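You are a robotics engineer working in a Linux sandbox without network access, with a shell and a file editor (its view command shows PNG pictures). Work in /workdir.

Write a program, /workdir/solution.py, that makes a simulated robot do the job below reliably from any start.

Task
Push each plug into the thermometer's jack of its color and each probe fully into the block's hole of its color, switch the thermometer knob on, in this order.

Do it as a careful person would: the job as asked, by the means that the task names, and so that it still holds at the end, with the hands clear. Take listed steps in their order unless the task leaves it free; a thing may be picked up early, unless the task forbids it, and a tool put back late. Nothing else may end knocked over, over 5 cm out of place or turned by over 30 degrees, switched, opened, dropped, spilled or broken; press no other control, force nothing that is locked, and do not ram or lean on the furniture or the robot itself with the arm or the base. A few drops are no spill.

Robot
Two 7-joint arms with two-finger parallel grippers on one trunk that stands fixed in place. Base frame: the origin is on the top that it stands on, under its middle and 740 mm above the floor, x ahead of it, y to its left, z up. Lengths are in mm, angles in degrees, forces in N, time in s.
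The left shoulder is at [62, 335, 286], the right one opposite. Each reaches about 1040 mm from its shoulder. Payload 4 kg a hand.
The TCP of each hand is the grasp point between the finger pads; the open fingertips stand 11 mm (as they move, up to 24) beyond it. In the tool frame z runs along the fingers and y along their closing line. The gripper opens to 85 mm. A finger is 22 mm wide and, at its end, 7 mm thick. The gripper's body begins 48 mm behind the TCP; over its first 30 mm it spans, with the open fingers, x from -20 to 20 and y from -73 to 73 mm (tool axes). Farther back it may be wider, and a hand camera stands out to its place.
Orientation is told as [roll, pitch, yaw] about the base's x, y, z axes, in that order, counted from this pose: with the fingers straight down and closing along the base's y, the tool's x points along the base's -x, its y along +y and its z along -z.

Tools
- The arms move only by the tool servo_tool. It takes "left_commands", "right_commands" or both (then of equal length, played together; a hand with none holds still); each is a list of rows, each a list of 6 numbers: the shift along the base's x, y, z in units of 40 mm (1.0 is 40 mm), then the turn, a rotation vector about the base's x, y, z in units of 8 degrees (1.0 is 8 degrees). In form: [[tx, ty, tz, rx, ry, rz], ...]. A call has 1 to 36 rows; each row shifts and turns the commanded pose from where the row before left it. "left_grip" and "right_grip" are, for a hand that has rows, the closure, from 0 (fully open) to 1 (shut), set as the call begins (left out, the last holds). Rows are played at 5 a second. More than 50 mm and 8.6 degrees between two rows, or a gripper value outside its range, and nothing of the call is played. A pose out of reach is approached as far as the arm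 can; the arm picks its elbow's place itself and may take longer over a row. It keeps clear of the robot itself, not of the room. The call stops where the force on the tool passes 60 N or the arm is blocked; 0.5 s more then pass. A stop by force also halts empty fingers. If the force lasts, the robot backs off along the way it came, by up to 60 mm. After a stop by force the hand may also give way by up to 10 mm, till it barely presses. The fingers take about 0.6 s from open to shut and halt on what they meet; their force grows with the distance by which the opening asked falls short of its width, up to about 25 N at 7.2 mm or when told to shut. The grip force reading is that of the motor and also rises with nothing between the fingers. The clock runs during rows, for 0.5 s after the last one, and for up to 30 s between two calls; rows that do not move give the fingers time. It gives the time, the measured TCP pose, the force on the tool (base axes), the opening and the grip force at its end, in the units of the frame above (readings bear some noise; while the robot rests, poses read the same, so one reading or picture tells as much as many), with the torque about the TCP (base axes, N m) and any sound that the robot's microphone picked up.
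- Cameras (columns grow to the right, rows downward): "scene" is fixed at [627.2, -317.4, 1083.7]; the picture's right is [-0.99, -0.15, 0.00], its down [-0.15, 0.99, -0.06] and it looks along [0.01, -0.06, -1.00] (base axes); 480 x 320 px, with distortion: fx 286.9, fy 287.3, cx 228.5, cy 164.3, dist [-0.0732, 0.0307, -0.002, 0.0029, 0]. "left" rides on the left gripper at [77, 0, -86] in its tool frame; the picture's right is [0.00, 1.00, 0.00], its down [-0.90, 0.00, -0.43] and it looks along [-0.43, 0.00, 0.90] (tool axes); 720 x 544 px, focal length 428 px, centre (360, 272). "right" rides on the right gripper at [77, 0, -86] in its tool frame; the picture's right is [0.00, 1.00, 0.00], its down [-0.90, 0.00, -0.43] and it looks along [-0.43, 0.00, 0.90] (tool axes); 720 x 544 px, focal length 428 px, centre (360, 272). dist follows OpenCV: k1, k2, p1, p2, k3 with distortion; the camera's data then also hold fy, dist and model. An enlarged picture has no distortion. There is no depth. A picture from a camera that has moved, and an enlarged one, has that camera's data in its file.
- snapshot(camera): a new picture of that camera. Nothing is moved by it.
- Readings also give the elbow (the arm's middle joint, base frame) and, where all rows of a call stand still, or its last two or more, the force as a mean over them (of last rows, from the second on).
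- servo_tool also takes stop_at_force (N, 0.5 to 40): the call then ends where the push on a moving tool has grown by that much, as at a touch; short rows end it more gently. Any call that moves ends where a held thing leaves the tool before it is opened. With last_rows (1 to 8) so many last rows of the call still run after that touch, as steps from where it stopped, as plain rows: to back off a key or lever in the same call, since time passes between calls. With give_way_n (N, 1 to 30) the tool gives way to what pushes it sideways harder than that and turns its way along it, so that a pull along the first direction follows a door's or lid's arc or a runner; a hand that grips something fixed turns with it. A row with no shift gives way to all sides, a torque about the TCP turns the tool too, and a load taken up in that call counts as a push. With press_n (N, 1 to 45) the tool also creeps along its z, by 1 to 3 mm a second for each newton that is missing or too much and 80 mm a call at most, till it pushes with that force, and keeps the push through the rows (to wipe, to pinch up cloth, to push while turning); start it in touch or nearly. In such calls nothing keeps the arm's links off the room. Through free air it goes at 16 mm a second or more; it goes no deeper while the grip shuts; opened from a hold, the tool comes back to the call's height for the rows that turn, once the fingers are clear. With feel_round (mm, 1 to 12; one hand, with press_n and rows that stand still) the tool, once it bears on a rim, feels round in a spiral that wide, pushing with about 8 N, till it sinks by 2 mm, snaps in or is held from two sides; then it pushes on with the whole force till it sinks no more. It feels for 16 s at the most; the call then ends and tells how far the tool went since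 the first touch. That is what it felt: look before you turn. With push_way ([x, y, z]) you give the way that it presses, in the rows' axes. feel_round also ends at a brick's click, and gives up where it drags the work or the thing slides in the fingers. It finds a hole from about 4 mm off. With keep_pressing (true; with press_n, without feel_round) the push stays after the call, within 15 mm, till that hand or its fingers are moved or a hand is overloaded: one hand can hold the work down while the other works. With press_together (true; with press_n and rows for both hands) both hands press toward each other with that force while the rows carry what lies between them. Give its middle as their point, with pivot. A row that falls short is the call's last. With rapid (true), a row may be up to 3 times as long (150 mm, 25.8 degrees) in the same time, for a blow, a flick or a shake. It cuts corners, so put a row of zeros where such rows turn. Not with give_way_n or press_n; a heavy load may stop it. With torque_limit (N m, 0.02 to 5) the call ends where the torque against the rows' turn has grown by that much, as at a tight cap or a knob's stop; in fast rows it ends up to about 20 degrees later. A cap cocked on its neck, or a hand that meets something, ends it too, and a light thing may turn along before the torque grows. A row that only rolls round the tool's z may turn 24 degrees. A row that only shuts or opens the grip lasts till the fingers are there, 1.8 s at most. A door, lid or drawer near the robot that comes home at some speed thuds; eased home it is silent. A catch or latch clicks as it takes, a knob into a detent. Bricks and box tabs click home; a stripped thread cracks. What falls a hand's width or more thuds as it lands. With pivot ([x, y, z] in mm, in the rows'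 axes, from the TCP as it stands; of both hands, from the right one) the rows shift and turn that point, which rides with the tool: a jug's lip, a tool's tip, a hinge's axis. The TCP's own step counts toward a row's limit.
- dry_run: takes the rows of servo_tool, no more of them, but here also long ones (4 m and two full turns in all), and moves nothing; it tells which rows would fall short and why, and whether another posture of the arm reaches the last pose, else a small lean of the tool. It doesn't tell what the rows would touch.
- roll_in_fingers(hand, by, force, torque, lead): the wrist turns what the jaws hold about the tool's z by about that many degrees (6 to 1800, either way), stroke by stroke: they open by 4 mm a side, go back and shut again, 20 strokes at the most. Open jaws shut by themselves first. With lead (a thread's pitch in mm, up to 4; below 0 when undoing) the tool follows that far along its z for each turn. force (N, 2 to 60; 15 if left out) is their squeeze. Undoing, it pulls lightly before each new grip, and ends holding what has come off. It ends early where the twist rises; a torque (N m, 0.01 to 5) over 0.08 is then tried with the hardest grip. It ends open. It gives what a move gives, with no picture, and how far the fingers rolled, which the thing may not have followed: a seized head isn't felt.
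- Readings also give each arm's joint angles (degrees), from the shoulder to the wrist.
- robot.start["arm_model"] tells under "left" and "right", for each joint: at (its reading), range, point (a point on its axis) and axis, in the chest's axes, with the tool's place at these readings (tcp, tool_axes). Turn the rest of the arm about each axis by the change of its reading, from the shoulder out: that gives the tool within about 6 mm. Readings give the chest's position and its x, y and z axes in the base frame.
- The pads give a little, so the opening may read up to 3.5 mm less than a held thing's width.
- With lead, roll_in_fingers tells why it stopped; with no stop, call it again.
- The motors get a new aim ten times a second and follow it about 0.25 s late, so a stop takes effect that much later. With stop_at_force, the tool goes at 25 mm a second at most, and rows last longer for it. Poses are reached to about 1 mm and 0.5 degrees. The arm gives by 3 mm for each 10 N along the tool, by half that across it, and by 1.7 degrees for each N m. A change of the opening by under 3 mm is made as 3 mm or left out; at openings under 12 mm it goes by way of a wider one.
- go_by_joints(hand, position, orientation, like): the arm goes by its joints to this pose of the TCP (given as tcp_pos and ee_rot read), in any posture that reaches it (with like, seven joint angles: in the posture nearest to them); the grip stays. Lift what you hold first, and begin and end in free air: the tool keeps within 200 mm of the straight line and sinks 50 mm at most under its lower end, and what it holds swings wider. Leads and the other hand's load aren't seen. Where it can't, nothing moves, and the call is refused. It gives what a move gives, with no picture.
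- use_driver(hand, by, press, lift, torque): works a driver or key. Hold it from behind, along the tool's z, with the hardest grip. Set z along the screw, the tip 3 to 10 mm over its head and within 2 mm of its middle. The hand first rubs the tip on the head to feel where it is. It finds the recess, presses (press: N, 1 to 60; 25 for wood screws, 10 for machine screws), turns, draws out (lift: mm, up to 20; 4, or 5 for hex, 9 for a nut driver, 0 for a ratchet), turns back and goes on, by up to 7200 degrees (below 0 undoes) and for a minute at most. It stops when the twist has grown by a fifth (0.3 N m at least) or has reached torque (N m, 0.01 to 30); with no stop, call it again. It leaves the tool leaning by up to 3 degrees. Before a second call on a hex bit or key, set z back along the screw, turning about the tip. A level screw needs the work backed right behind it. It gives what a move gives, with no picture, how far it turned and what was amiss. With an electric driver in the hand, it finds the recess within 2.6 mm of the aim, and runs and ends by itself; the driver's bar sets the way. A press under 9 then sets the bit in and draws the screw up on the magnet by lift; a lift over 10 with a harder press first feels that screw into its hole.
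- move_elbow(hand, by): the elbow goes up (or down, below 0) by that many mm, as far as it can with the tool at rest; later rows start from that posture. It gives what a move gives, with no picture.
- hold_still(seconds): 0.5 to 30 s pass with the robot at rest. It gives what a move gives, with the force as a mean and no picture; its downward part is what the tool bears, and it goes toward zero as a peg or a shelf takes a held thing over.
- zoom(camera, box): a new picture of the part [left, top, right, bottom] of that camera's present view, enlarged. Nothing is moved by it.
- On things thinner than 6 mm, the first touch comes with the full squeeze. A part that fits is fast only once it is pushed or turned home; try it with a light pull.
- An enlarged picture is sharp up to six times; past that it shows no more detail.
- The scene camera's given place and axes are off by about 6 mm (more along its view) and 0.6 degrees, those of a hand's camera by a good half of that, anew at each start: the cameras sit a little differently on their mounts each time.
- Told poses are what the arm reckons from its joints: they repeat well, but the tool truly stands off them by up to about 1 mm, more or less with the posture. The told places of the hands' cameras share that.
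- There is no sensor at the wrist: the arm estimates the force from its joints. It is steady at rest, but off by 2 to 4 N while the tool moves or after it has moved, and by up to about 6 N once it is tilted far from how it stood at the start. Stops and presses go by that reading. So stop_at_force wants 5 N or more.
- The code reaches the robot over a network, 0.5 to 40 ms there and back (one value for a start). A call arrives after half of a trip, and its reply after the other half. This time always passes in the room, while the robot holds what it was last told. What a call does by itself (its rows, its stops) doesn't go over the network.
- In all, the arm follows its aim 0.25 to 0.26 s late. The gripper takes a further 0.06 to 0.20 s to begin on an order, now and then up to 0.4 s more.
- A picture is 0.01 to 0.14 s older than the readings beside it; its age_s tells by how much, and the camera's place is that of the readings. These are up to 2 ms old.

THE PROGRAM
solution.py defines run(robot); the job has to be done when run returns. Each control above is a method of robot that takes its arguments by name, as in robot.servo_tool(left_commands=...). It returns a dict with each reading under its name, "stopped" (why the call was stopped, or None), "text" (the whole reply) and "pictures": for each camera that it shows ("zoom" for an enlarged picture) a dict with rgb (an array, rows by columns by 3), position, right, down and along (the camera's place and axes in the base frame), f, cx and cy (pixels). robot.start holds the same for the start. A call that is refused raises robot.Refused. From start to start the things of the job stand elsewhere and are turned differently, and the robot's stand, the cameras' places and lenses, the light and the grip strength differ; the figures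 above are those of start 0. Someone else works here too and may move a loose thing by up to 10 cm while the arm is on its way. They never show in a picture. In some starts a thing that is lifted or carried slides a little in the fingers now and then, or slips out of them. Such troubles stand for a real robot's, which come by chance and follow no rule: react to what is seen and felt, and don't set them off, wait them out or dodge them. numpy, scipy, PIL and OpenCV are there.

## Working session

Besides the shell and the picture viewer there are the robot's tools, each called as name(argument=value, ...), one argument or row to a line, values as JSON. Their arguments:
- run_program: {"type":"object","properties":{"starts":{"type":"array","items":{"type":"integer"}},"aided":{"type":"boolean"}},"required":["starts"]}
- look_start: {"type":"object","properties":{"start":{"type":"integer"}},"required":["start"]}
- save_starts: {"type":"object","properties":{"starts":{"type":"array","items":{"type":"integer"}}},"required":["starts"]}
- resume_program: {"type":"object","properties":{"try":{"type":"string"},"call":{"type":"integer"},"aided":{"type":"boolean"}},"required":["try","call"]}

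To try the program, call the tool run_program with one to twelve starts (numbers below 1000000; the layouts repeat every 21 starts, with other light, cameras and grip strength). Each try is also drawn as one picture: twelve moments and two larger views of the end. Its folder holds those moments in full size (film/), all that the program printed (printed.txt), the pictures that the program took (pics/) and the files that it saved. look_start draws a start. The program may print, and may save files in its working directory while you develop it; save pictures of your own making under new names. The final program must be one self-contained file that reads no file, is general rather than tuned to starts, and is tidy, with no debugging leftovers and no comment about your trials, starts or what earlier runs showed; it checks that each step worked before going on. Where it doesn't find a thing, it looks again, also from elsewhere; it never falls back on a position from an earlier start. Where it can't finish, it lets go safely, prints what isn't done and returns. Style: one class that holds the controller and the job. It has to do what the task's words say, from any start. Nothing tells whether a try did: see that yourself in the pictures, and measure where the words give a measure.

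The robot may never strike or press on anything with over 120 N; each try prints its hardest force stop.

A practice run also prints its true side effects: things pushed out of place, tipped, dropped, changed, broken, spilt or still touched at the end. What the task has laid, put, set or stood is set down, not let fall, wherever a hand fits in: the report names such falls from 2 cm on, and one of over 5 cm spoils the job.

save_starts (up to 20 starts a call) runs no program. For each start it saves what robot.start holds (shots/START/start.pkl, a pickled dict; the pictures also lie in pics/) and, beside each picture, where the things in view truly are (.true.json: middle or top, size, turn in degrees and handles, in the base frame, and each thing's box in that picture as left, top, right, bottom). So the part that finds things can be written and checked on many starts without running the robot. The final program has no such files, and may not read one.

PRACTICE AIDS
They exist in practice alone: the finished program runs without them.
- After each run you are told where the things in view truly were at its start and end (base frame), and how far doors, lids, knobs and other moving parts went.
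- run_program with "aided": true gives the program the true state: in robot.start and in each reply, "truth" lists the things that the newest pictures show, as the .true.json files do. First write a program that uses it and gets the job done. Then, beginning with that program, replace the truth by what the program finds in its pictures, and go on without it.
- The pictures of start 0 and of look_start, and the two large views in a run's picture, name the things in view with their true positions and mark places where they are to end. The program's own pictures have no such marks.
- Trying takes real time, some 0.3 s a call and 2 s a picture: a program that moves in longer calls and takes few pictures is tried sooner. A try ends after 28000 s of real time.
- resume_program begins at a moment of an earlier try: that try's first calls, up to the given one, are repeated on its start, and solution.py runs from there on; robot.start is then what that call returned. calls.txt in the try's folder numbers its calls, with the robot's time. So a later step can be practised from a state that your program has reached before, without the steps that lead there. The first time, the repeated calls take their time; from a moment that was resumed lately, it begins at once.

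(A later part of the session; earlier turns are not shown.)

```bash
cd /workdir && cat src/d_move.py
```

```text
    # ------------------------------------------------------------------ reach and clearance

    def posture(self, pose, spare=0.0):
        """Joint angles for a pose with the forearm unrolled; None near a limit or singularity."""
        tcp, axes = pose
        line = tcp - self.hand * axes[:, 2] - self.shoulder
        reach = np.linalg.norm(line)
        if not 300 < reach < self.upper + self.fore - 9 - spare:
            return None
        at_shoulder, at_wrist = (np.degrees(np.arccos((a * a + reach ** 2 - b * b) / (2 * a * reach)))
                                 for a, b in ((self.upper, self.fore), (self.fore, self.upper)))
        bend = self.angle_between(line, axes[:, 2]) - at_wrist
        if not 2 + spare / 2 < bend < 112 - spare / 2:
            return None
        hinge = self.unit(np.cross(line, axes[:, 2]))
        arm = self.turn(hinge, -at_shoulder) @ line / reach
        roll = np.degrees(np.arctan2(axes[:, 0] @ hinge, -axes[:, 1] @ hinge))
        if abs(roll) > 160 - spare or arm[2] < -0.2:
            return None
        swing = self.bearing(arm)
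        twist = np.degrees(np.arctan2(hinge @ np.cross(self.heading(swing + 90), arm),
                                      hinge @ self.heading(swing + 90)))
        return np.array([swing, self.angle_between(arm, UP), twist, at_shoulder + at_wrist, 0, bend, roll])

    def hand_balls(self, opening):
        """Balls (x, y, z, radius in the tool frame) that cover the fingers, and the rest."""
        tip, half = self.finger_reach(opening), opening / 2
        fingers = [(x, side * (half + 3.5), tip - z, 4.5)
                   for x, side, z in product((-7, 0, 7), (-1, 1), (4, 12, 20, 28))]
        body = [(0, side * y, z, radius) for side in (-1, 1) for y, z, radius in (
            (half + 9, tip - 32, 12), (half + 17, tip - 54, 14), (half / 2 + 38, -55, 15),
            (52, -74, 17), (24, -68, 21), (0, -68, 21))]
        body += [(x, y, z, 6) for x, y, z in product((75, 93), (-9, 9), (-106, -84))]
        body += [(58, y, -148, 26) for y in (-26, 0, 26)]
        body += [(-42, y, z, 15) for y, z in product((-10, 10), (-97, -120))]
        body += [(0, 0, -z, 46) for z in range(125, 330, 40)]
        return np.array(fingers, float), np.array(body, float)

    def rod_distance(self, points, part):
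        """How far points are from a part's surface."""
        size = self.PARTS[part.kind]
        offset = points - part.centre
        along = offset @ part.axis
        return np.min([np.linalg.norm(offset - np.clip(along, low, high)[:, None] * part.axis, axis=1) - radius
                       for low, high, radius in ((3 - size.half, size.half, size.radius),
                                                 (-size.half - size.pin, size.half + 10, 2.2))], 0)

    def clearance(self, pose, balls, table=True):
        """The least gap between balls on the tool and the table, wall, racks and seated parts."""
        points = pose[0] + balls[:, :3] @ pose[1].T
        gaps = [points[:, 2] if table else np.full(len(points), np.inf)]
        if self.table:
            inward = (points - self.table.front) @ self.table.inward
            gaps.append(self.TABLE_DEPTH - inward)
            # Nothing is known of the room beside the table, so the arm does not stretch out there.
            gaps.append(np.maximum(inward + 50, 735 - np.linalg.norm((points - self.shoulder)[:, :2], axis=1)))
        boxes = [(self.on_rack(rack, 0, (rack.back - rack.front) / 2), rack.yaw, self.RACK_HALF,
                  (rack.back + rack.front) / 2, rack.top) for rack in self.racks.values()]
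        if "plug" in self.racks:
            meter = self.racks["plug"]
            boxes.append((self.on_rack(meter, *self.KNOB_PLACE), meter.yaw, 8, 15, self.KNOB_TOP))
        for centre, yaw, length, width, top in boxes:
            local = np.abs((points - centre) @ self.turn(UP, yaw)) - (length, width, 0)
            local[:, 2] = points[:, 2] - top
            gaps.append(np.linalg.norm(np.maximum(local, 0), axis=1) + np.minimum(local.max(1), 0))
        gaps += [self.rod_distance(points, self.seated_part(*name)) for name in self.seated]
        return float((np.min(gaps, 0) - balls[:, 3]).min())

    @staticmethod
    def between(start, end, about, step, turn=7.5):
        """Poses from after `start` up to `end` that carry the tool's point `about` straight."""
        first, last = (tcp + axes @ about for tcp, axes in (start, end))
        spin = Rotation.from_matrix(end[1] @ start[1].T).as_rotvec(degrees=True)
        length = np.linalg.norm(last - first) + np.radians(np.linalg.norm(spin)) * np.linalg.norm(about)
        count = int(max(1, np.ceil(length / step), np.ceil(np.linalg.norm(spin) / turn)))
        shares = np.arange(1, count + 1) / count
        turned = Rotation.from_rotvec(np.outer(shares, spin), degrees=True).as_matrix() @ start[1]
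        return [(first + share * (last - first) - axes @ about, axes) for share, axes in zip(shares, turned)]

    def route(self, start, goal, height):
        """Poses from start to goal, at `height` or as much above it as needed; None if none."""
        balls = np.vstack(self.hand_balls(self.opening))
        if self.held:
            size = self.PARTS[self.held.kind]
            rod = self.held.centre + np.outer(np.linspace(2 - size.half - size.pin, size.half, 9), self.held.axis)
            balls = np.vstack([balls, np.c_[rod, np.full(9, 3.0)]])
        margin = min(8.0, self.clearance(start, balls) - 1.5, self.clearance(goal, balls) - 1.5)
        middle = (start[0] + goal[0]) / 2
        outward = self.unit((middle - self.shoulder) * (1, 1, 0))
        upright = (self.shoulder * (1, 1, 0) + outward * min(540, (middle - self.shoulder) @ outward)
                   + middle[2] * UP, self.leaning(outward, UP, 0))
        for via, rise, draw in product(([], [upright]), (0, 30, 70, 120, 180), (0, 60)):
            level = max(height, min(start[0][2], goal[0][2])) + rise
            stops = [start]
            for tcp, axes in [start] + via + [goal]:
                lift = max(level - tcp[2], 0)
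                back = self.unit((self.shoulder - tcp) * (1, 1, 0)) * min(draw, lift / 2)
                stops.append((tcp + lift * UP + back, axes))
            stops.append(goal)
            poses = [pose for a, b in zip(stops, stops[1:]) if a[0] is not b[0]
                     for pose in self.between(a, b, np.zeros(3), 22 if self.held else 40)]
            joints = [self.posture(pose) for pose in poses]
            if (all(q is not None for q in joints[3:] + joints[-1:])
                    and np.all(np.abs(np.diff([q[6] for q in joints if q is not None])) < 60)
                    and all(self.clearance(pose, balls) >= margin for pose in poses)):
                return poses
        return None

    # ------------------------------------------------------------------ motion

    def read(self, reply):
        self.tcp = np.array(reply["right_tcp_pos"], float)
        self.axes = (Rotation.from_euler("xyz", reply["right_ee_rot"], degrees=True).as_matrix()
                     @ np.diag([-1.0, 1.0, -1.0]))
        self.opening = reply["right_grip_width"]
        return reply

    def play(self, poses, rest=0, **options):
        """Leads the tool through poses, then rests for some rows. Returns the last reply."""
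        rows, (tcp, axes) = [], (self.tcp, self.axes)
        for pose in poses:
            spin = Rotation.from_matrix(pose[1] @ axes.T).as_rotvec(degrees=True)
            rows.append([*((pose[0] - tcp) / 40).tolist(), *(spin / 8).tolist()])
            tcp, axes = pose
        rows += [[0.0] * 6] * rest
        for first in range(0, len(rows), 36):
            reply = self.read(self.robot.servo_tool(right_commands=rows[first:first + 36], **options))
            if reply["stopped"]:
                break
        return reply

    def move(self, pose, step=20.0, about=(0.0, 0.0, 0.0), **options):
        return self.play(self.between((self.tcp, self.axes), pose, np.array(about), step), **options)

    def shift(self, offset, step=20.0, **options):
        return self.move((self.tcp + offset, self.axes), step, **options)

    def settle(self, pose, about, tolerance=0.4):
        """Moves to a pose and trims what the arm misses at the tool's point `about`."""
        self.move(pose, about=about, rest=1)
        for _ in range(3):
            miss = pose[0] + pose[1] @ about - self.tcp - self.axes @ about
            if np.linalg.norm(miss) < tolerance:
                break
            self.shift(miss, rest=1)

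    def open_to(self, width):
        return self.play([], rest=3, right_grip=float(np.clip(1 - width / 85, 0, 1)))

    def travel(self, goal, height=0.0):
        """Goes to a pose by a clear route, and by the joints where the servo falls short."""
        for _ in range(3):
            poses = self.route((self.tcp, self.axes), goal, height)
            if poses is None:
                raise self.Setback("no clear way for the hand")
            reply = self.play(poses, rest=1)
            self.check_hold()
            if np.linalg.norm(self.tcp - goal[0]) < 5 and np.trace(self.axes.T @ goal[1]) > 2.997:
                return
            if not reply["stopped"]:
                self.unwind()
        raise self.Setback("the arm did not get where it was sent")

    def unwind(self):
        """Lifts the hand and brings the arm back into its usual posture."""
        self.shift(max(0, 200 - self.tcp[2]) * UP)
        for draw in (0, 60, 120):
            tcp = self.tcp + draw * self.unit((self.shoulder - self.tcp) * (1, 1, 0))
            joints = self.posture((tcp, self.axes))
            if joints is not None:
                angles = Rotation.from_matrix(self.axes @ np.diag([-1.0, 1.0, -1.0])).as_euler("xyz", degrees=True)
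                self.read(self.robot.go_by_joints(hand="right", position=tcp.tolist(),
                                                  orientation=angles.tolist(), like=joints.tolist()))
                return

    def check_hold(self):
        if self.held and self.opening < 2 * self.PARTS[self.held.kind].radius - 4:
            self.held = None
            raise self.Setback("it slipped out of the fingers")

    # ------------------------------------------------------------------ looking about

    def look(self):
        return self.view_of(self.robot.snapshot(camera="right")["pictures"]["right"])

    def safe_height(self):
        """How high the empty hand travels to pass over the cords of what is seated."""
        return max([120.0] + [self.RACKS[kind].top + 150 for _, kind in self.seated])

    def look_at(self, target, distance, tilt=12.0, swing=0.0):
        """Takes a picture of a place from about that distance, tilt and swing round it."""
        home = self.table.yaw - 90 if self.table else self.bearing(self.shoulder - target)
        balls = np.vstack(self.hand_balls(self.opening))
        choices = product((0, 40, 90, 160), (0, -12, 12, 24), (0, -25, 25, -50, 50, -75))
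        for farther, steeper, aside in sorted(choices, key=lambda c: c[0] / 3 + abs(c[1]) + abs(c[2]) / 3):
            side, slant = self.heading(home + swing + aside), np.radians(tilt + steeper)
            axes = self.leaning(UP, side, 74.5 - tilt - steeper)
            camera = target + (distance + farther) * (UP * np.cos(slant) + side * np.sin(slant))
            pose = camera - axes @ self.CAMERA, axes
            if (self.posture(pose, 10) is not None and self.clearance(pose, balls) > 30
                    and self.route((self.tcp, self.axes), pose, self.safe_height())):
                self.travel(pose, self.safe_height())
                return self.look()
        raise self.Setback("no place to look from")

    def update_racks(self, view, half=40):
        """Measures anew the racks that the view shows, and returns their kinds."""
        seen = set()
        for kind, rack in self.racks.items():
            found = self.find_rack(view, kind, rack.centre, half, rack)
            found = found and self.refine_rack(view, found)
            if found:
                self.racks[kind] = found
                seen.add(kind)
        return seen

    def survey(self):
        """Finds the thermometer, the block and the table, and calibrates the hand camera."""
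        for direction in (5, -20, 30, 5):
            target = (self.shoulder + 520 * self.heading(direction)) * (1, 1, 0)
            view = self.look_at(target, 520, 10 if direction else 25)
            racks = {kind: self.find_rack(view, kind, target, 320) for kind in self.RACKS}
            table = all(racks.values()) and self.find_table(view, racks["plug"])
            if table:
                break
        else:
            raise self.Setback("the thermometer and the block are not to be seen")
        self.racks, self.table = racks, table
        views, sightings = [view], [(view, rack) for rack in racks.values()]
        for distance, tilt, swing in ((300, 15, 0), (300, 8, 45), (280, 25, -60), (240, 42, 0)):
            views.append(self.look_at(sum(rack.centre for rack in self.racks.values()) / 2, distance, tilt, swing))
            sightings += [(views[-1], self.racks[kind]) for kind in self.update_racks(views[-1], 130)]
        mount, error = self.calibrate(sightings)
        if error > 1.2:
            raise self.Setback("the pictures of the sockets do not agree")
        self.mount = mount
        for view in views:
            view.origin, view.axes = self.mounted(view, mount)
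        self.update_racks(views[1])
        self.table = self.find_table(views[0], self.racks["plug"]) or self.table

    def note_parts(self, view, colours):
        """Remembers where the view shows loose parts, and returns the names of those."""
        found = {}
        for colour in colours:
            for part in reversed(self.find_parts(view, colour)):
                found[colour, part.kind] = part
        self.loose.update(found)
        return set(found)

    def table_point(self, along, inward):
        """A point of the table, measured along it from the thermometer and in from its edge."""
        middle = (self.racks["plug"].centre - self.table.front) @ self.table.along
        return self.table.front + (middle + along) * self.table.along + inward * self.table.inward

    def sweep(self, wanted):
        """Looks over the table, part by part, till all the wanted parts have been seen."""
        self.loose = {}
        for along, inward, distance, tilt, swing in ((-90, 190, 460, 8, 0), (230, 180, 430, 15, -30),
                                                     (0, 230, 380, 0, 0), (-200, 200, 380, 15, 40),
                                                     (380, 220, 400, 20, -45), (0, 80, 380, 25, 0)):
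            view = self.look_at(self.table_point(along, inward), distance, tilt, swing)
            self.update_racks(view, 130)
            self.note_parts(view, self.COLOURS)
            if set(wanted) <= set(self.loose):
                break
```

```bash
cd /workdir && cat src/e_job.py src/z_dev.py build.sh tmp/rp.py tmp/pv.py
```

```text
    # ------------------------------------------------------------------ gripping

    def grip(self, part, lean, twist, slide):
        """A grip from above, with the pads' lowest corner just clear of what the part lies on."""
        size = self.PARTS[part.kind]
        side = self.unit(UP - part.axis * part.axis[2])
        axes = self.leaning(self.turn(side, twist) @ part.axis, side, lean)
        cos, sin = np.cos(np.radians(lean)), np.sin(np.radians(lean))
        x = np.clip(lean / 6, -6, 6)
        point = np.array([x, 0, 24 + (11 * abs(sin) - x * sin - size.radius + 0.7) / cos])
        skew = np.radians(abs(self.wrap(2 * twist)) / 2)
        opening = 2 * size.radius / np.cos(skew) + 20 * np.tan(skew) + 11
        return Record(lean=lean, twist=twist, slide=slide, point=point, opening=opening,
                      pose=(part.centre + slide * part.axis - axes @ point, axes))

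    def in_tool(self, part, pose):
        return Record(colour=part.colour, kind=part.kind, centre=(part.centre - pose[0]) @ pose[1],
                      axis=part.axis @ pose[1])

    def in_room(self, part, pose):
        return Record(colour=part.colour, kind=part.kind, centre=pose[0] + pose[1] @ part.centre,
                      axis=pose[1] @ part.axis)

    def grip_risk(self, part, grip, view, spare=3):
        """What the fingers would meet besides the part: other parts, and cords in the view."""
        fingers, body = self.hand_balls(grip.opening)
        above = grip.pose[0] + 55 * UP, grip.pose[1]
        if (self.posture(grip.pose, 3 * spare) is None or self.posture(above, 2 * spare) is None
                or self.clearance(grip.pose, body) < 1 + spare
                or self.clearance((grip.pose[0] + spare * UP, grip.pose[1]), fingers, False) < spare - 2):
            return None
        points = grip.pose[0] + fingers[:, :3] @ grip.pose[1].T
        risk = sum(8 * max(0, 6 - self.rod_distance(points, other).min())
                   for name, other in self.loose.items() if name != (part.colour, part.kind))
        if view is not None:
            closing = grip.pose[1][:, 1]
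            ground = (part.centre + grip.slide * part.axis - 3 * UP
                      + np.linspace(-1, 1, 25)[:, None, None] * closing * (grip.opening / 2 + 8)
                      + np.linspace(-9, 9, 9)[None, :, None] * np.cross(closing, UP))
            rays = self.unit(ground - view.origin).reshape(-1, 3)
            beside = self.outside(view.origin, rays, part) > 2
            risk += 250 * np.mean([self.sample(view, mask, ground).ravel() * (beside | (name != part.colour))
                                   for name, mask in view.masks.items()]) * len(view.masks)
        return risk

    def choose_grip(self, part, view, final):
        """The best grip for seating a part (`final`) or for merely moving it; None if none."""
        if final:
            slides = (6, 3) if part.kind == "plug" else (7, 0, 12, -7)
            options = [(abs(lean - 33) * 0.8 + abs(twist) * 0.7 + abs(slide - slides[0]) * 0.6, lean, twist, slide)
                       for lean, twist, slide in product((33, 28, 38, 23), (0, -10, 10, -20, 20), slides)]
        else:
            slides = (0, 6, -6) if part.kind == "plug" else (0, -9, 9)
            options = [(abs(lean) * 0.15 + abs(twist) * 0.6 + abs(slide) * 0.4 + flip / 20, lean, twist + flip, slide)
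                       for lean, twist, slide, flip in product((0, -20, 20, -35, 35, -45, -55),
                                                               (0, -15, 15, -28, 28, -40, 40, -50, 50),
                                                               slides, (0, 180))]
        best = None
        for cost, *option in sorted(options):
            if best and cost >= best.cost:
                break
            grip = self.grip(part, *option)
            risk = self.grip_risk(part, grip, view)
            if risk is not None and (best is None or cost + risk < best.cost):
                best, grip.cost = grip, cost + risk
        return best

    def inspect(self, name):
        """A close look at a loose part where it was last seen; it is sought if it has gone."""
        for _ in range(3):
            if name not in self.loose:
                self.sweep([name])
            if name in self.loose:
                view = self.look_at(self.loose[name].centre, 250, 8)
                self.update_racks(view)
                if name in self.note_parts(view, self.COLOURS):
                    return self.loose[name], view
                del self.loose[name]
        raise self.Setback("it is not to be seen")

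    def pick(self, part, view, grip):
        """Checks the part's place from just above it, grips it and lifts it."""
        size = self.PARTS[part.kind]
        self.open_to(max(grip.opening, 45))
        self.travel((grip.pose[0] + 55 * UP, grip.pose[1]), self.safe_height())
        near = self.look()
        found = self.fit_lying([view, near], part, True)
        if found.misfit > 0.4 or np.linalg.norm(found.centre - part.centre) > 15:
            raise self.Setback("it no longer lies where it was seen")
        if found.centre[2] < part.centre[2] + 1.5 and abs(found.axis[2]) < 0.12:
            found = self.fit_lying([view, near], part, False)
        grip = self.grip(found, grip.lean, grip.twist, grip.slide)
        if self.grip_risk(found, grip, None, 0) is None:
            raise self.Setback("it lies otherwise than it seemed")
        self.open_to(grip.opening)
        tcp, axes = grip.pose
        self.settle((tcp + 16 * UP, axes), grip.point, 0.8)
        if self.shift(-19 * UP, 3, stop_at_force=6)["stopped"]:
            self.shift(0.7 * UP)
        self.play([], rest=4, right_grip=1.0)
        if abs(self.opening - 2 * size.radius) > (2 if grip.twist == 0 else 6):
            self.open_to(grip.opening)
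            self.shift(55 * UP)
            raise self.Setback("the fingers did not close on it")
        straight = self.grip(found, grip.lean, 180 * round(grip.twist / 180), grip.slide)
        self.held = self.in_tool(found, straight.pose)
        self.loose.pop((part.colour, part.kind), None)
        self.shift(45 * UP, 12)
        self.check_hold()
        return grip

    def lay_down(self, grip):
        """Lays the held part on a free spot before the thermometer, where it can be regripped."""
        size = self.PARTS[self.held.kind]
        now = self.in_room(self.held, (self.tcp, self.axes))
        cord = self.bearing(now.centre + 60 * now.axis - self.table_point(0, 60))
        spots = []
        for along, inward, yaw in product(range(-200, 121, 20), range(50, 111, 15), range(-15, 196, 15)):
            part = Record(colour=now.colour, kind=now.kind, axis=self.heading(self.table.yaw + yaw),
                          centre=self.table_point(along, inward) + size.radius * UP)
            line = part.centre + np.outer(np.linspace(-size.half - size.pin, size.half + 35, 8), part.axis)
            edge = ((line - self.table.front) @ self.table.inward).min()
            if edge < 25 or any(self.within(rack, line, 22).any() for rack in self.racks.values()):
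                continue
            crowd = sum(max(0, 35 - self.rod_distance(line, other).min()) for other in self.loose.values())
            spots.append((0.5 * abs(self.wrap(self.table.yaw + yaw - cord)) + 2 * crowd + max(0, 55 - edge)
                          + 0.08 * np.linalg.norm(part.centre - now.centre), len(spots), part))
        for _, _, part in sorted(spots):
            turned = [Record(**{**vars(part), "axis": self.turn(UP, angle) @ part.axis}) for angle in (-20, 0, 20)]
            if any(self.grip_risk(other, self.grip(other, 28, 0, 6), None) is None for other in turned):
                continue
            place = self.grip(part, grip.lean, 180 * round(grip.twist / 180), grip.slide)
            above = place.pose[0] + 25 * UP, place.pose[1]
            if self.grip_risk(part, place, None) is not None and self.route((self.tcp, self.axes), above, 70):
                break
        else:
            raise self.Setback("there is no free spot to lay it down")
        self.travel(above, 70)
        self.shift(-17 * UP)
        self.shift(-12 * UP, 3, stop_at_force=6)
        self.loose[part.colour, part.kind], self.held = part, None
        self.open_to(2 * size.radius + 14)
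        self.shift(60 * UP)

    # ------------------------------------------------------------------ seating

    def tip(self, part):
        size = self.PARTS[part.kind]
        return part.centre - (size.half + size.pin) * part.axis

    def upright(self, point, back):
        """The pose that stands the held part upright, tip at a point, with the hand toward `back`."""
        side = self.unit(np.cross((0, 1, 0), self.held.axis))
        axes = (np.stack([UP, back, np.cross(UP, back)], 1)
                @ np.stack([self.held.axis, side, np.cross(self.held.axis, side)]))
        return point - axes @ self.tip(self.held), axes

    def approach_side(self, hole):
        """The level direction from which the hand best comes to a socket."""
        balls = np.vstack(self.hand_balls(2 * self.PARTS[self.held.kind].radius + 12))
        options = []
        for swing in range(-40, 61, 10):
            back = self.heading(self.racks[self.held.kind].yaw - 90 + swing)
            poses = [self.upright(hole + offset, back) for offset in
                     (-self.PARTS[self.held.kind].pin * UP, 30 * UP, 60 * UP + 60 * back)]
            if all(self.posture(pose, 10) is not None for pose in poses):
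                options.append((abs(swing) + 12 * max(0, 3 - self.clearance((poses[0][0] + 2 * UP, poses[0][1]), balls)), swing, back))
        if not options:
            raise self.Setback("the hand cannot come to its socket")
        return min(options)[2]

    def measure_held(self, view, front=True):
        """Refits where the held part sits between the fingers."""
        part = self.fit_rear(view)
        if part.misfit > 0.75:
            raise self.Setback("it does not sit well in the fingers")
        self.held = self.in_tool(self.fit_front(view, part) if front else part, view.tool)
        return self.in_room(self.held, view.tool)

    def aim(self):
        """Brings the held part's tip just over its socket. Returns the hole and the hand's side."""
        colour, kind = self.held.colour, self.held.kind
        hole = self.socket(self.racks[kind], colour)
        back = self.approach_side(hole)
        self.travel(self.upright(hole + 60 * UP + 60 * back, back), 110)
        view = self.look()
        self.update_racks(view, 130)
        self.measure_held(view)
        hole = self.socket(self.racks[kind], colour)
        back = self.approach_side(hole)
        offset = 7 * np.cross(UP, back) + 3 * back if kind == "probe" else -5 * back
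        self.travel(self.upright(hole + 14 * UP + offset, back), self.tcp[2])
        view = self.look()
        part = self.measure_held(view, False)
        seen = self.find_hole(view, colour, hole)
        hole = hole if seen is None else seen
        if kind == "probe":
            part = self.fit_needle(view, part, hole) or part
            self.held = self.in_tool(part, view.tool)
        self.move(self.upright(hole + 12 * UP, back), about=self.tip(self.held))
        if not self.shift(-9 * UP, 2, stop_at_force=6)["stopped"]:
            self.settle(self.upright(hole + 3 * UP, back), self.tip(self.held), 0.4)
        return hole, back

    def tip_height(self, hole):
        return (self.tcp + self.axes @ self.tip(self.held))[2] - hole[2]

    def seat(self):
        """Stands the held part over its socket and pushes it home."""
        colour, kind = self.held.colour, self.held.kind
        size = self.PARTS[kind]
        hole, back = self.aim()
        view = self.look()
        if self.shift(-12 * UP, 2, stop_at_force=6)["stopped"]:
            self.play([], rest=3, press_n=20, feel_round=4, push_way=[0, 0, -1])
        if kind == "probe":
            self.shift(-(self.tip_height(hole) + size.pin + 3) * UP, 4, stop_at_force=12)
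        self.play([], rest=10, press_n=20, push_way=[0, 0, -1])
        view = self.look()
        self.held = None
        self.open_to(2 * size.radius + 13)
        self.shift(-45 * self.axes[:, 2])
        view = self.look()
        self.update_racks(view)
        out = self.standing_out(view, colour, kind)
        if out is None or out > 4:
            raise self.Setback("it did not go in")
        self.seated.add((colour, kind))

    def install(self, name):
        for _ in range(4):
            part, view = self.inspect(name)
            final = self.choose_grip(part, view, True)
            grip = final or self.choose_grip(part, view, False)
            if grip is None:
                raise self.Setback("there is no way to grip it")
            grip = self.pick(part, view, grip)
            if final:
                return self.seat()
            self.lay_down(grip)
        raise self.Setback("it does not come to lie well")

    def run(self):
        self.robot.go_by_joints(hand="left", position=[150, 20, 420], orientation=[0, 0, -30],
                                like=[70, 0, 0, 100, 0, 80, 120])
        self.survey()
        for kind in self.PARTS:
            for colour in ("green", "purple", "yellow", "red", "blue")[::1 if kind == "plug" else -1]:
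                for _ in range(2):
                    try:
                        self.open_to(85)
                        self.sweep([(c, kind) for c in self.COLOURS if (c, kind) not in self.seated])
                        self.install((colour, kind))
                        print(colour, kind, "seated")
                        break
                    except self.Setback as trouble:
                        print(colour, kind, trouble)
                        if self.held:
                            return


def run(robot):
    ThermometerJob(robot).run()


# ---------------- dev wrapper
import time, functools, traceback, pickle
np.set_printoptions(precision=1, suppress=True, linewidth=220)
_U=np.array([1,-1,0])/2**.5;_V=np.array([1,1,0])/2**.5
def _uv(p): p=np.asarray(p,float); return np.array([p@_U,p@_V,p[2]])
_f=open('log.txt','w')
def LOG(*a): print(*a,file=_f,flush=True)
def _fmt(x):
    if isinstance(x,Record):
        d=vars(x)
        if 'axis' in d: return '<%s %s c=%s hd=%.0f sl=%.0f%s>'%(x.colour,x.kind,_uv(x.centre),ThermometerJob.wrap(ThermometerJob.bearing(x.axis)+45),np.degrees(np.arcsin(np.clip(x.axis[2],-1,1))),' m=%.2f'%x.misfit if 'misfit' in d else '')
        if 'lean' in d: return '<grip %d %d %d cost %.0f>'%(x.lean,x.twist,x.slide,d.get('cost',-1))
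        if 'rays' in d: return '<view %s>'%d.get('n')
        if 'order' in d: return '<rack %s %s %.1f>'%(x.kind,_uv(x.centre),x.yaw+45)
    if isinstance(x,(tuple,list)): return '('+','.join(map(_fmt,x))+')'
    if isinstance(x,np.ndarray) and x.shape==(3,): return str(_uv(x))
    if isinstance(x,float): return '%.2f'%x
    return str(x)
class _Robot:
    def __init__(s,r): s.r=r; s.n=0; s.start=r.start; s.Refused=r.Refused; s.truth={}
    def __getattr__(s,name):
        def call(**k):
            s.n+=1
            out=getattr(s.r,name)(**k)
            for t in out.get('truth') or []: s.truth[t['name']]=t
            if 'right_tcp_pos' in out:
                kk={a:(len(b) if 'commands' in a else round(b,2) if isinstance(b,float) else b) for a,b in k.items()}
                LOG('    #%d t=%.0f'%(s.n,out['t']),name[:5],*['%s=%s'%(a.replace('right_','')[:7],b) for a,b in kk.items()],_uv(out['right_tcp_pos']),'q',np.round(out['right_joint angles']).astype(int),'F',_uv(out.get('right_mean force',out['right_force'])),'w',out['right_grip_width'],(out['stopped'] or '')[:90],*[l for l in out['text'].split('\n') if 'heard' in l])
            else: LOG('    #%d'%s.n,name,k.get('camera'))
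            return out
        return call
def _wrap(name):
    f=getattr(ThermometerJob,name)
    @functools.wraps(f)
    def g(self,*a,**k):
        if name in _ENTER: LOG('>',name,_fmt(a))
        try: r=f(self,*a,**k)
        except ThermometerJob.Setback as e:
            if not hasattr(e,'logged'): LOG('!!',name,e); e.logged=1
            raise
        if name=='look':
            r.n=self.robot.n
            pickle.dump(dict(tcp=self.tcp,axes=self.axes,opening=self.opening,mount=self.mount,held=self.held,racks=dict(self.racks),seated=set(self.seated),table=self.table,truth=dict(self.robot.truth)),open('state_%03d.pkl'%r.n,'wb'))
        elif name in _EXIT:
            LOG('<',name,_fmt(r))
            p=r[0] if name=='inspect' else r
            if isinstance(p,Record) and hasattr(p,'axis'):
                t=self.robot.truth.get(p.colour+' '+p.kind)
                if t: LOG('  truth',_uv(t['centre']),'hd',t['yaw']+135,'tilt',t.get('tilt'),'err',_uv(p.centre-p.axis*(2 if p.kind=='plug' else 30)-t['centre']))
        if name=='survey': LOG('mount',self.mount,_fmt(list(self.racks.values())),self.table.yaw)
        if name=='sweep': LOG('loose',_fmt(list(self.loose.values())))
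        return r
    setattr(ThermometerJob,name,g)
_ENTER='survey sweep inspect pick lay_down seat install unwind switch_on'.split()
_EXIT='inspect choose_grip measure_held calibrate fit_needle find_hole standing_out knob_angle'.split()
for _n in set(_ENTER+_EXIT+['look']):
    if hasattr(ThermometerJob,_n): _wrap(_n)
def run(robot):
    t=time.time()
    try: ThermometerJob(_Robot(robot)).run()
    except Exception: traceback.print_exc(); LOG(traceback.format_exc())
    print('real %.0f s'%(time.time()-t))
#!/bin/bash
cd /workdir/src
cat a_head.py a2_init.py b_geom.py c_see.py d_move.py e_job.py > ../tmp/job.py
if [ "$1" = final ]; then cp ../tmp/job.py ../solution.py; else cat ../tmp/job.py z_dev.py $1 > ../solution.py; fi
python3 -m py_compile ../solution.py && wc -l ../solution.py
import sys,pickle,json,glob,re; sys.path.insert(0,'/workdir/tmp')
from job import *
from pv import pic
np.set_printoptions(precision=1,suppress=True,linewidth=200)
U=np.array([1,-1,0])/2**.5;V=np.array([1,1,0])/2**.5
def uv(p): p=np.asarray(p,float); return np.array([p@U,p@V,p[2]])
def xy(u,v,z): return U*u+V*v+UP*z
class _R: start=pickle.load(open('/workdir/shots/0/start.pkl','rb'))
def at(run,n,j=None):
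    j=j or ThermometerJob(_R)
    s=pickle.load(open(f'runs/{run}/state_{int(n):03d}.pkl','rb')); vars(j).update(s)
    f=pic(run,n); d=json.load(open(f[:-4]+'.json')); d={k:(np.array(v,float) if isinstance(v,list) else v) for k,v in d.items()}
    d['rgb']=cv2.imread(f)[:,:,::-1].copy(); v=j.view_of(d); v.raw=d['rgb']
    return j,v
def fmt(x): return '<%s %s %s hd=%.0f sl=%.1f m=%.2f>'%(x.colour,x.kind,uv(x.centre),ThermometerJob.wrap(ThermometerJob.bearing(x.axis)+45),np.degrees(np.arcsin(np.clip(x.axis[2],-1,1))),getattr(x,'misfit',0))
def tru(j,colour,kind):
    t=j.truth.get(colour+' '+kind); return t and 'truth %s hd=%.0f tilt=%s'%(uv(t['centre']),t['yaw']+135,t.get('tilt'))
def mid(p): return uv(p.centre-p.axis*(2 if p.kind=='plug' else 30))
BGR=dict(red=(0,0,255),yellow=(0,255,255),green=(0,255,0),blue=(255,120,0),purple=(255,0,200))
def show(j,v,parts=(),box=None,scale=1,mask=False):
    im=(255*(v.raw[:,:,::-1]/255.)**0.8).astype(np.uint8)
    if mask: im=np.clip(sum(v.masks[k][...,None]*np.array(BGR[k]) for k in BGR)+(1-v.open[...,None])*60,0,255).astype(np.uint8)
    x0,y0,x1,y1=box or (0,0,720,544)
    im=cv2.resize(im[y0:y1,x0:x1],None,fx=scale,fy=scale,interpolation=cv2.INTER_CUBIC)
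    rays=(v.rays[y0:y1,x0:x1]@v.axes.T).reshape(-1,3)
    for p in parts:
        for pin in(False,True):
            d=cv2.resize(j.outside(v.origin,rays,p,pin).reshape(y1-y0,x1-x0),im.shape[1::-1])
            cv2.drawContours(im,cv2.findContours((d<0).astype(np.uint8),cv2.RETR_LIST,cv2.CHAIN_APPROX_NONE)[0],-1,(255,255,0) if pin else (255,255,255),1)
    return im
def out(ims,cols=None):
    cols=cols or len(ims); ims=list(ims)
    while len(ims)%cols: ims.append(ims[0]*0)
    cv2.imwrite('tmp/a.png',np.vstack([np.hstack(ims[i:i+cols]) for i in range(0,len(ims),cols)]))
def picks(run):
    L=open(f'runs/{run}/log.txt').read().split('\n')
    for i,l in enumerate(L):
        m=re.match(r'> pick \(<(\w+) (\w+).*<view (\d+)>,<grip (\S+) (\S+) (\S+)',l)
        if m:
            n=[re.match(r' +#(\d+) snap',k) for k in L[i+1:i+8]]; n=[k for k in n if k]
            if n: yield m[1],m[2],int(m[3]),int(n[0][1]),tuple(map(int,m.groups()[3:]))
# pv.py run scale cols n1 n2 ... [crop=x0,y0,x1,y1]: montage of my pictures by my call number
import sys,glob,cv2,numpy as np,os
def pic(run,n):
    st=sorted(glob.glob(f'runs/{run}/state_*.pkl'),key=lambda s:int(s.split('_')[-1][:-4]))
    ps=sorted([p for p in glob.glob(f'runs/{run}/pics/*_right.png') if not os.path.basename(p).startswith('000_')],key=lambda s:int(os.path.basename(s).split('_')[0]))
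    k=[int(s.split('_')[-1][:-4]) for s in st].index(int(n)); return ps[k-len(st)]
if __name__=='__main__':
    a=sys.argv[1:]; crop=[x for x in a if x.startswith('crop=')]; a=[x for x in a if x not in crop]
    run,scale,cols=a[0],float(a[1]),int(a[2]); ims=[]
    if os.path.exists('tmp/a.png'): os.remove('tmp/a.png')
    for n in a[3:]:
        if ':' in n: run,n=n.split(':')
        im=cv2.imread(pic(run,n))
        if crop: x0,y0,x1,y1=map(int,crop[0][5:].split(',')); im=im[y0:y1,x0:x1]
        im=cv2.resize((255*(im/255.)**0.8).astype(np.uint8),None,fx=scale,fy=scale,interpolation=cv2.INTER_AREA if scale<1 else cv2.INTER_CUBIC)
        cv2.putText(im,f'{run[4:]}:{n}',(3,12),0,0.45,(0,255,255),1); ims.append(im)
    while len(ims)%cols: ims.append(ims[0]*0)
    cv2.imwrite('tmp/a.png',np.vstack([np.hstack(ims[i:i+cols]) for i in range(0,len(ims),cols)]))
```

```bash
cd /workdir && ls runs | tail -12; ls runs/009_start10 | head -20; ls runs/009_start10/film; cat tmp/seats.py tmp/t3.py; grep -c . runs/009_start*/log.txt; cat runs/009_start*/printed.txt
```

```text
007_start19
007_start22
007_start26
007_start3
007_start4
007_start5
007_start9
008_start0
008_start4
009_start0
009_start10
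009_start4
calls.txt
film
film.png
log.txt
pics
printed.txt
solution.py
state_003.pkl
state_005.pkl
state_007.pkl
state_009.pkl
state_011.pkl
state_014.pkl
state_016.pkl
state_018.pkl
state_021.pkl
state_029.pkl
state_031.pkl
state_038.pkl
state_042.pkl
00_0s.png
01_44s.png
02_93s.png
03_121s.png
04_179s.png
05_254s.png
06_369s.png
07_513s.png
08_709s.png
09_832s.png
10_976s.png
11_1086s.png
import sys,re
# seats.py run [k...]: prints the k-th seat sections
L=open(f'runs/{sys.argv[1]}/log.txt').read().split('\n'); ks=list(map(int,sys.argv[2:])); k=-1;on=False
for l in L:
    if l.startswith('> seat'): k+=1; on=(not ks or k in ks)
    elif l.startswith('> '): on=False
    if on: print(re.sub(r'stopped in row \d+ \(right hand\)','STOP',re.sub(r' q \[[^\]]*\]| servo| push_wa=\[0, 0, -1\]|command=','',l))[:150])
from rp import *
ims=[]
for a in sys.argv[1:]:
    if ':' in a: run,a=a.split(':')
    j,v=at(run,a)
    p0=j.in_room(j.held,v.tool); p=j.fit_rear(v); q=j.fit_front(v,p)
    print(a,fmt(p0),fmt(p),fmt(q),mid(q),tru(j,p.colour,p.kind),j.rear_scores(v,p0,np.zeros((1,3))))
    ims.append(show(j,v,[p0,q],(300,250,420,430),2.2))
out(ims)
runs/009_start0/log.txt:926
runs/009_start10/log.txt:861
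runs/009_start4/log.txt:927
green plug it did not go in
green plug it is not to be seen
purple plug it did not go in
purple plug it is not to be seen
yellow plug seated
red plug it did not go in
red plug it is not to be seen
blue plug it did not go in
blue plug it is not to be seen
blue probe seated
red probe seated
yellow probe there is no way to grip it
yellow probe there is no way to grip it
purple probe it is not to be seen
purple probe it is not to be seen
green probe it did not go in
green probe there is no way to grip it
real 986 s
green plug it did not go in
green plug it is not to be seen
purple plug it did not go in
purple plug it is not to be seen
yellow plug it did not go in
yellow plug it is not to be seen
red plug seated
blue plug seated
blue probe seated
red probe it is not to be seen
red probe it is not to be seen
yellow probe there is no way to grip it
yellow probe there is no way to grip it
purple probe seated
green probe seated
real 952 s
green plug it did not go in
green plug seated
purple plug it did not go in
purple plug it is not to be seen
yellow plug seated
red plug it did not go in
red plug it is not to be seen
blue plug it lies otherwise than it seemed
blue plug it lies otherwise than it seemed
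blue probe it did not go in
blue probe seated
red probe seated
yellow probe the fingers did not close on it
yellow probe seated
purple probe seated
green probe it did not go in
green probe it is not to be seen
real 985 s
```

View /workdir/start0/pics/000_scene.png

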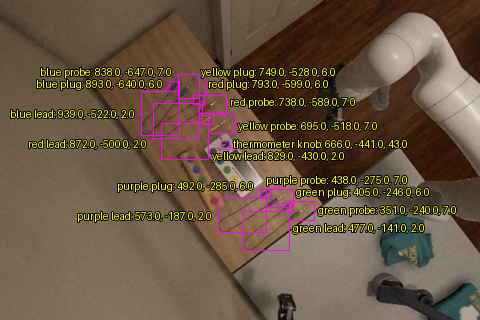

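```bash
cd /workdir && python3 tmp/seats.py 009_start10 3 5
```

```text
> seat ()
    #324 t=585 19 [627.8 111.7 133.9] F [-0.1 -0.9 -3.5] w 11.6 
    #325 snapshot right
< measure_held <red plug c=[624.4 126.7 135.5] hd=103 sl=87>
  truth [623.7 131.5 118. ] hd 93.0 tilt 1 err [ 0.8 -4.9 15.5]
    #326 t=588 9 [612.6 181.1  74.3] F [ 0.1 -1.7  1.2] w 11.6 
    #327 snapshot right
< measure_held <red plug c=[608.4 199.4  64.9] hd=-68 sl=89>
  truth [608.1 202.2  60. ] hd 93.0 tilt 3 err [ 0.2 -2.8  2.9]
< find_hole [610.6 191.1  34. ]
    #328 t=589 1 [614.1 172.3  82.3] F [ 1.  -1.7 -3.4] w 11.6 
    #329 t=591 5 stop_at=6 [614.5 172.8  74.7] F [ 0.9 -1.2 -0.2] w 11.6 
    #330 t=592 2 [614.5 172.8  74.7] F [ 0.8 -1.3 -0.3] w 11.6 
    #331 snapshot right
    #332 t=593 6 stop_at=6 [614.5 172.5  74.6] F [ 0.9 -1.1 -1.9] w 11.6 STOP: the force on the tool changed by as much as was asked; the 
    #333 t=601 3 press_n=20 feel_ro=4 [617.2 168.   65.1] F [ 0.3 -2.3  5.5] w 11.6 STOP: it sank and bears again, or is held from two sides; the com
    #334 t=604 10 press_n=20 [616.9 168.6  58. ] F [ 0.3 -3.3 15.3] w 11.6  heard: snap
    #335 snapshot right
    #336 t=606 3 grip=0.71 [616.7 168.6  57.7] F [ 1.7 -2.3 -1.7] w 24.8 
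    #337 t=607 3 [626.9 127.   63.2] F [-0.4 -1.6 -3.3] w 24.8 
    #338 snapshot right
< standing_out -1.50
    #339 t=608 3 grip=0.0 [626.6 126.9  63.3] F [-0.6 -1.5 -3.2] w 85.2 
> seat ()
    #410 t=732 35 [746.3 230.7 241.6] F [ 0.5 -0.7 -2.6] w 13.2 
    #411 snapshot right
< measure_held <blue probe c=[745.  251.6 226.3] hd=-88 sl=89>
  truth [745.3 250.3 199. ] hd 86.0 tilt 0 err [-0.3  1.8 -2.7]
    #412 t=735 7 [749.4 286.7 199.8] F [ 0.7  1.3 -2.5] w 13.2 
    #413 snapshot right
< measure_held <blue probe c=[748.2 308.  182.6] hd=4 sl=90>
  truth [748.1 305.5 156. ] hd 86.0 tilt 1 err [-0.   2.5 -3.4]
< find_hole [740.4 309.4  80. ]
< fit_needle <blue probe c=[748.1 307.7 182.6] hd=58 sl=89>
  truth [748.1 305.5 156. ] hd 86.0 tilt 1 err [-0.3  1.8 -3.4]
    #414 t=736 1 [741.3 288.3 198.3] F [ 0.6  0.7 -2.5] w 13.2 
    #415 t=737 5 stop_at=6 [741.7 288.3 189.7] F [ 0.6  0.6 -1.7] w 13.2 
    #416 t=738 2 [741.7 288.3 189.6] F [ 0.6  0.6 -1.8] w 13.2 
    #417 snapshot right
    #418 t=740 6 stop_at=6 [741.5 288.6 177.3] F [ 0.6  0.1 -2.9] w 13.2 
    #419 t=743 16 stop_at=12 [741.7 288.6 142.7] F [ 1.8 -1.2 -7.7] w 13.2 STOP: the force on the tool changed by as much as was asked; the
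    #420 t=745 10 press_n=20 [742.1 288.7 112.8] F [-1.3 -2.8  5.3] w 13.2  heard: snap
    #421 snapshot right
    #422 t=747 3 grip=0.68 [742.1 288.7 112.8] F [-0.1 -0.4 -1. ] w 27.2 
    #423 t=748 3 [744.4 248.  123.5] F [ 0.4 -1.3 -2.8] w 27.2 
    #424 snapshot right
< standing_out -1.75
    #425 t=750 3 grip=0.0 [744.4 248.4 123.4] F [ 0.4 -1.8 -2.7] w 84.8 
```

View /workdir/runs/009_start10/film.png

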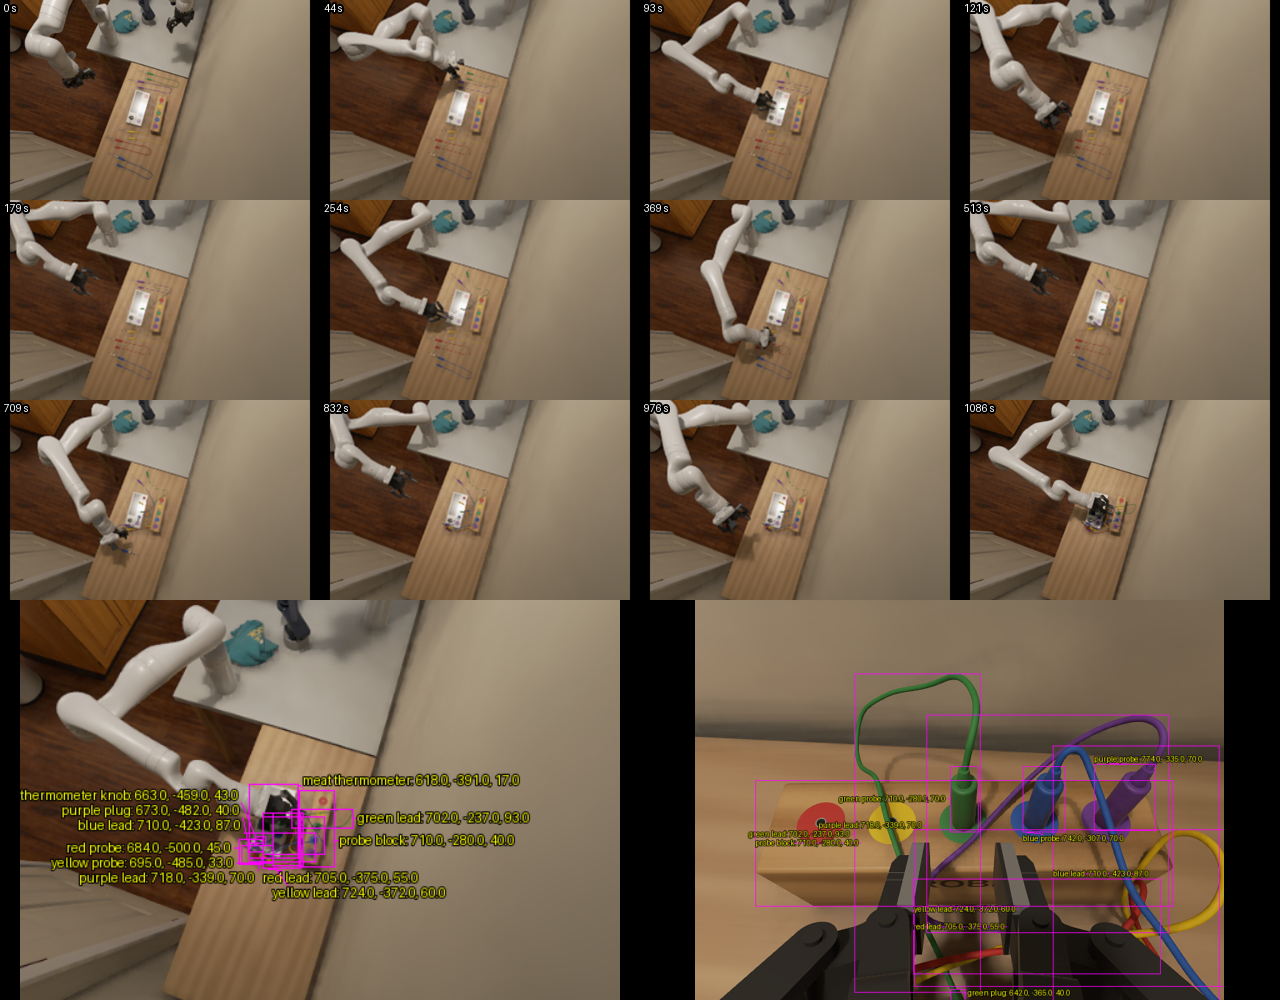

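```bash
cd /workdir && for r in 009_start0 009_start4 009_start10; do grep -B1 "measure_held" runs/$r/log.txt | grep -v "^--" | paste - - | awk -v r=$r '{printf "%s %s %s; ", $1,$6,$7}'; echo; done; python3 tmp/pv.py 009_start10 0.9 2 325 327 331 335
```

```text
#28 <green plug; #30 <green plug; #91 <purple plug; #93 <purple plug; #175 <yellow plug; #177 <yellow plug; #231 <red plug; #233 <red plug; #353 <blue plug; #355 <blue plug; #434 <blue probe; #436 <blue probe; #475 <red probe; #477 <red probe; #644 <green probe; #646 <green probe; 
#28 <green plug; #30 <green plug; #61 <green plug; #63 <green plug; #95 <purple plug; #97 <purple plug; #166 <yellow plug; #168 <yellow plug; #230 <red plug; #232 <red plug; #364 <blue probe; #366 <blue probe; #398 <blue probe; #400 <blue probe; #432 <red probe; #434 <red probe; #513 <yellow probe; #515 <yellow probe; #545 <purple probe; #547 <purple probe; #577 <green probe; #579 <green probe; 
#29 <green plug; #31 <green plug; #134 <purple plug; #136 <purple plug; #219 <yellow plug; #221 <yellow plug; #325 <red plug; #327 <red plug; #378 <blue plug; #380 <blue plug; #411 <blue probe; #413 <blue probe; #577 <purple probe; #579 <purple probe; #614 <green probe; #616 <green probe; 
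```

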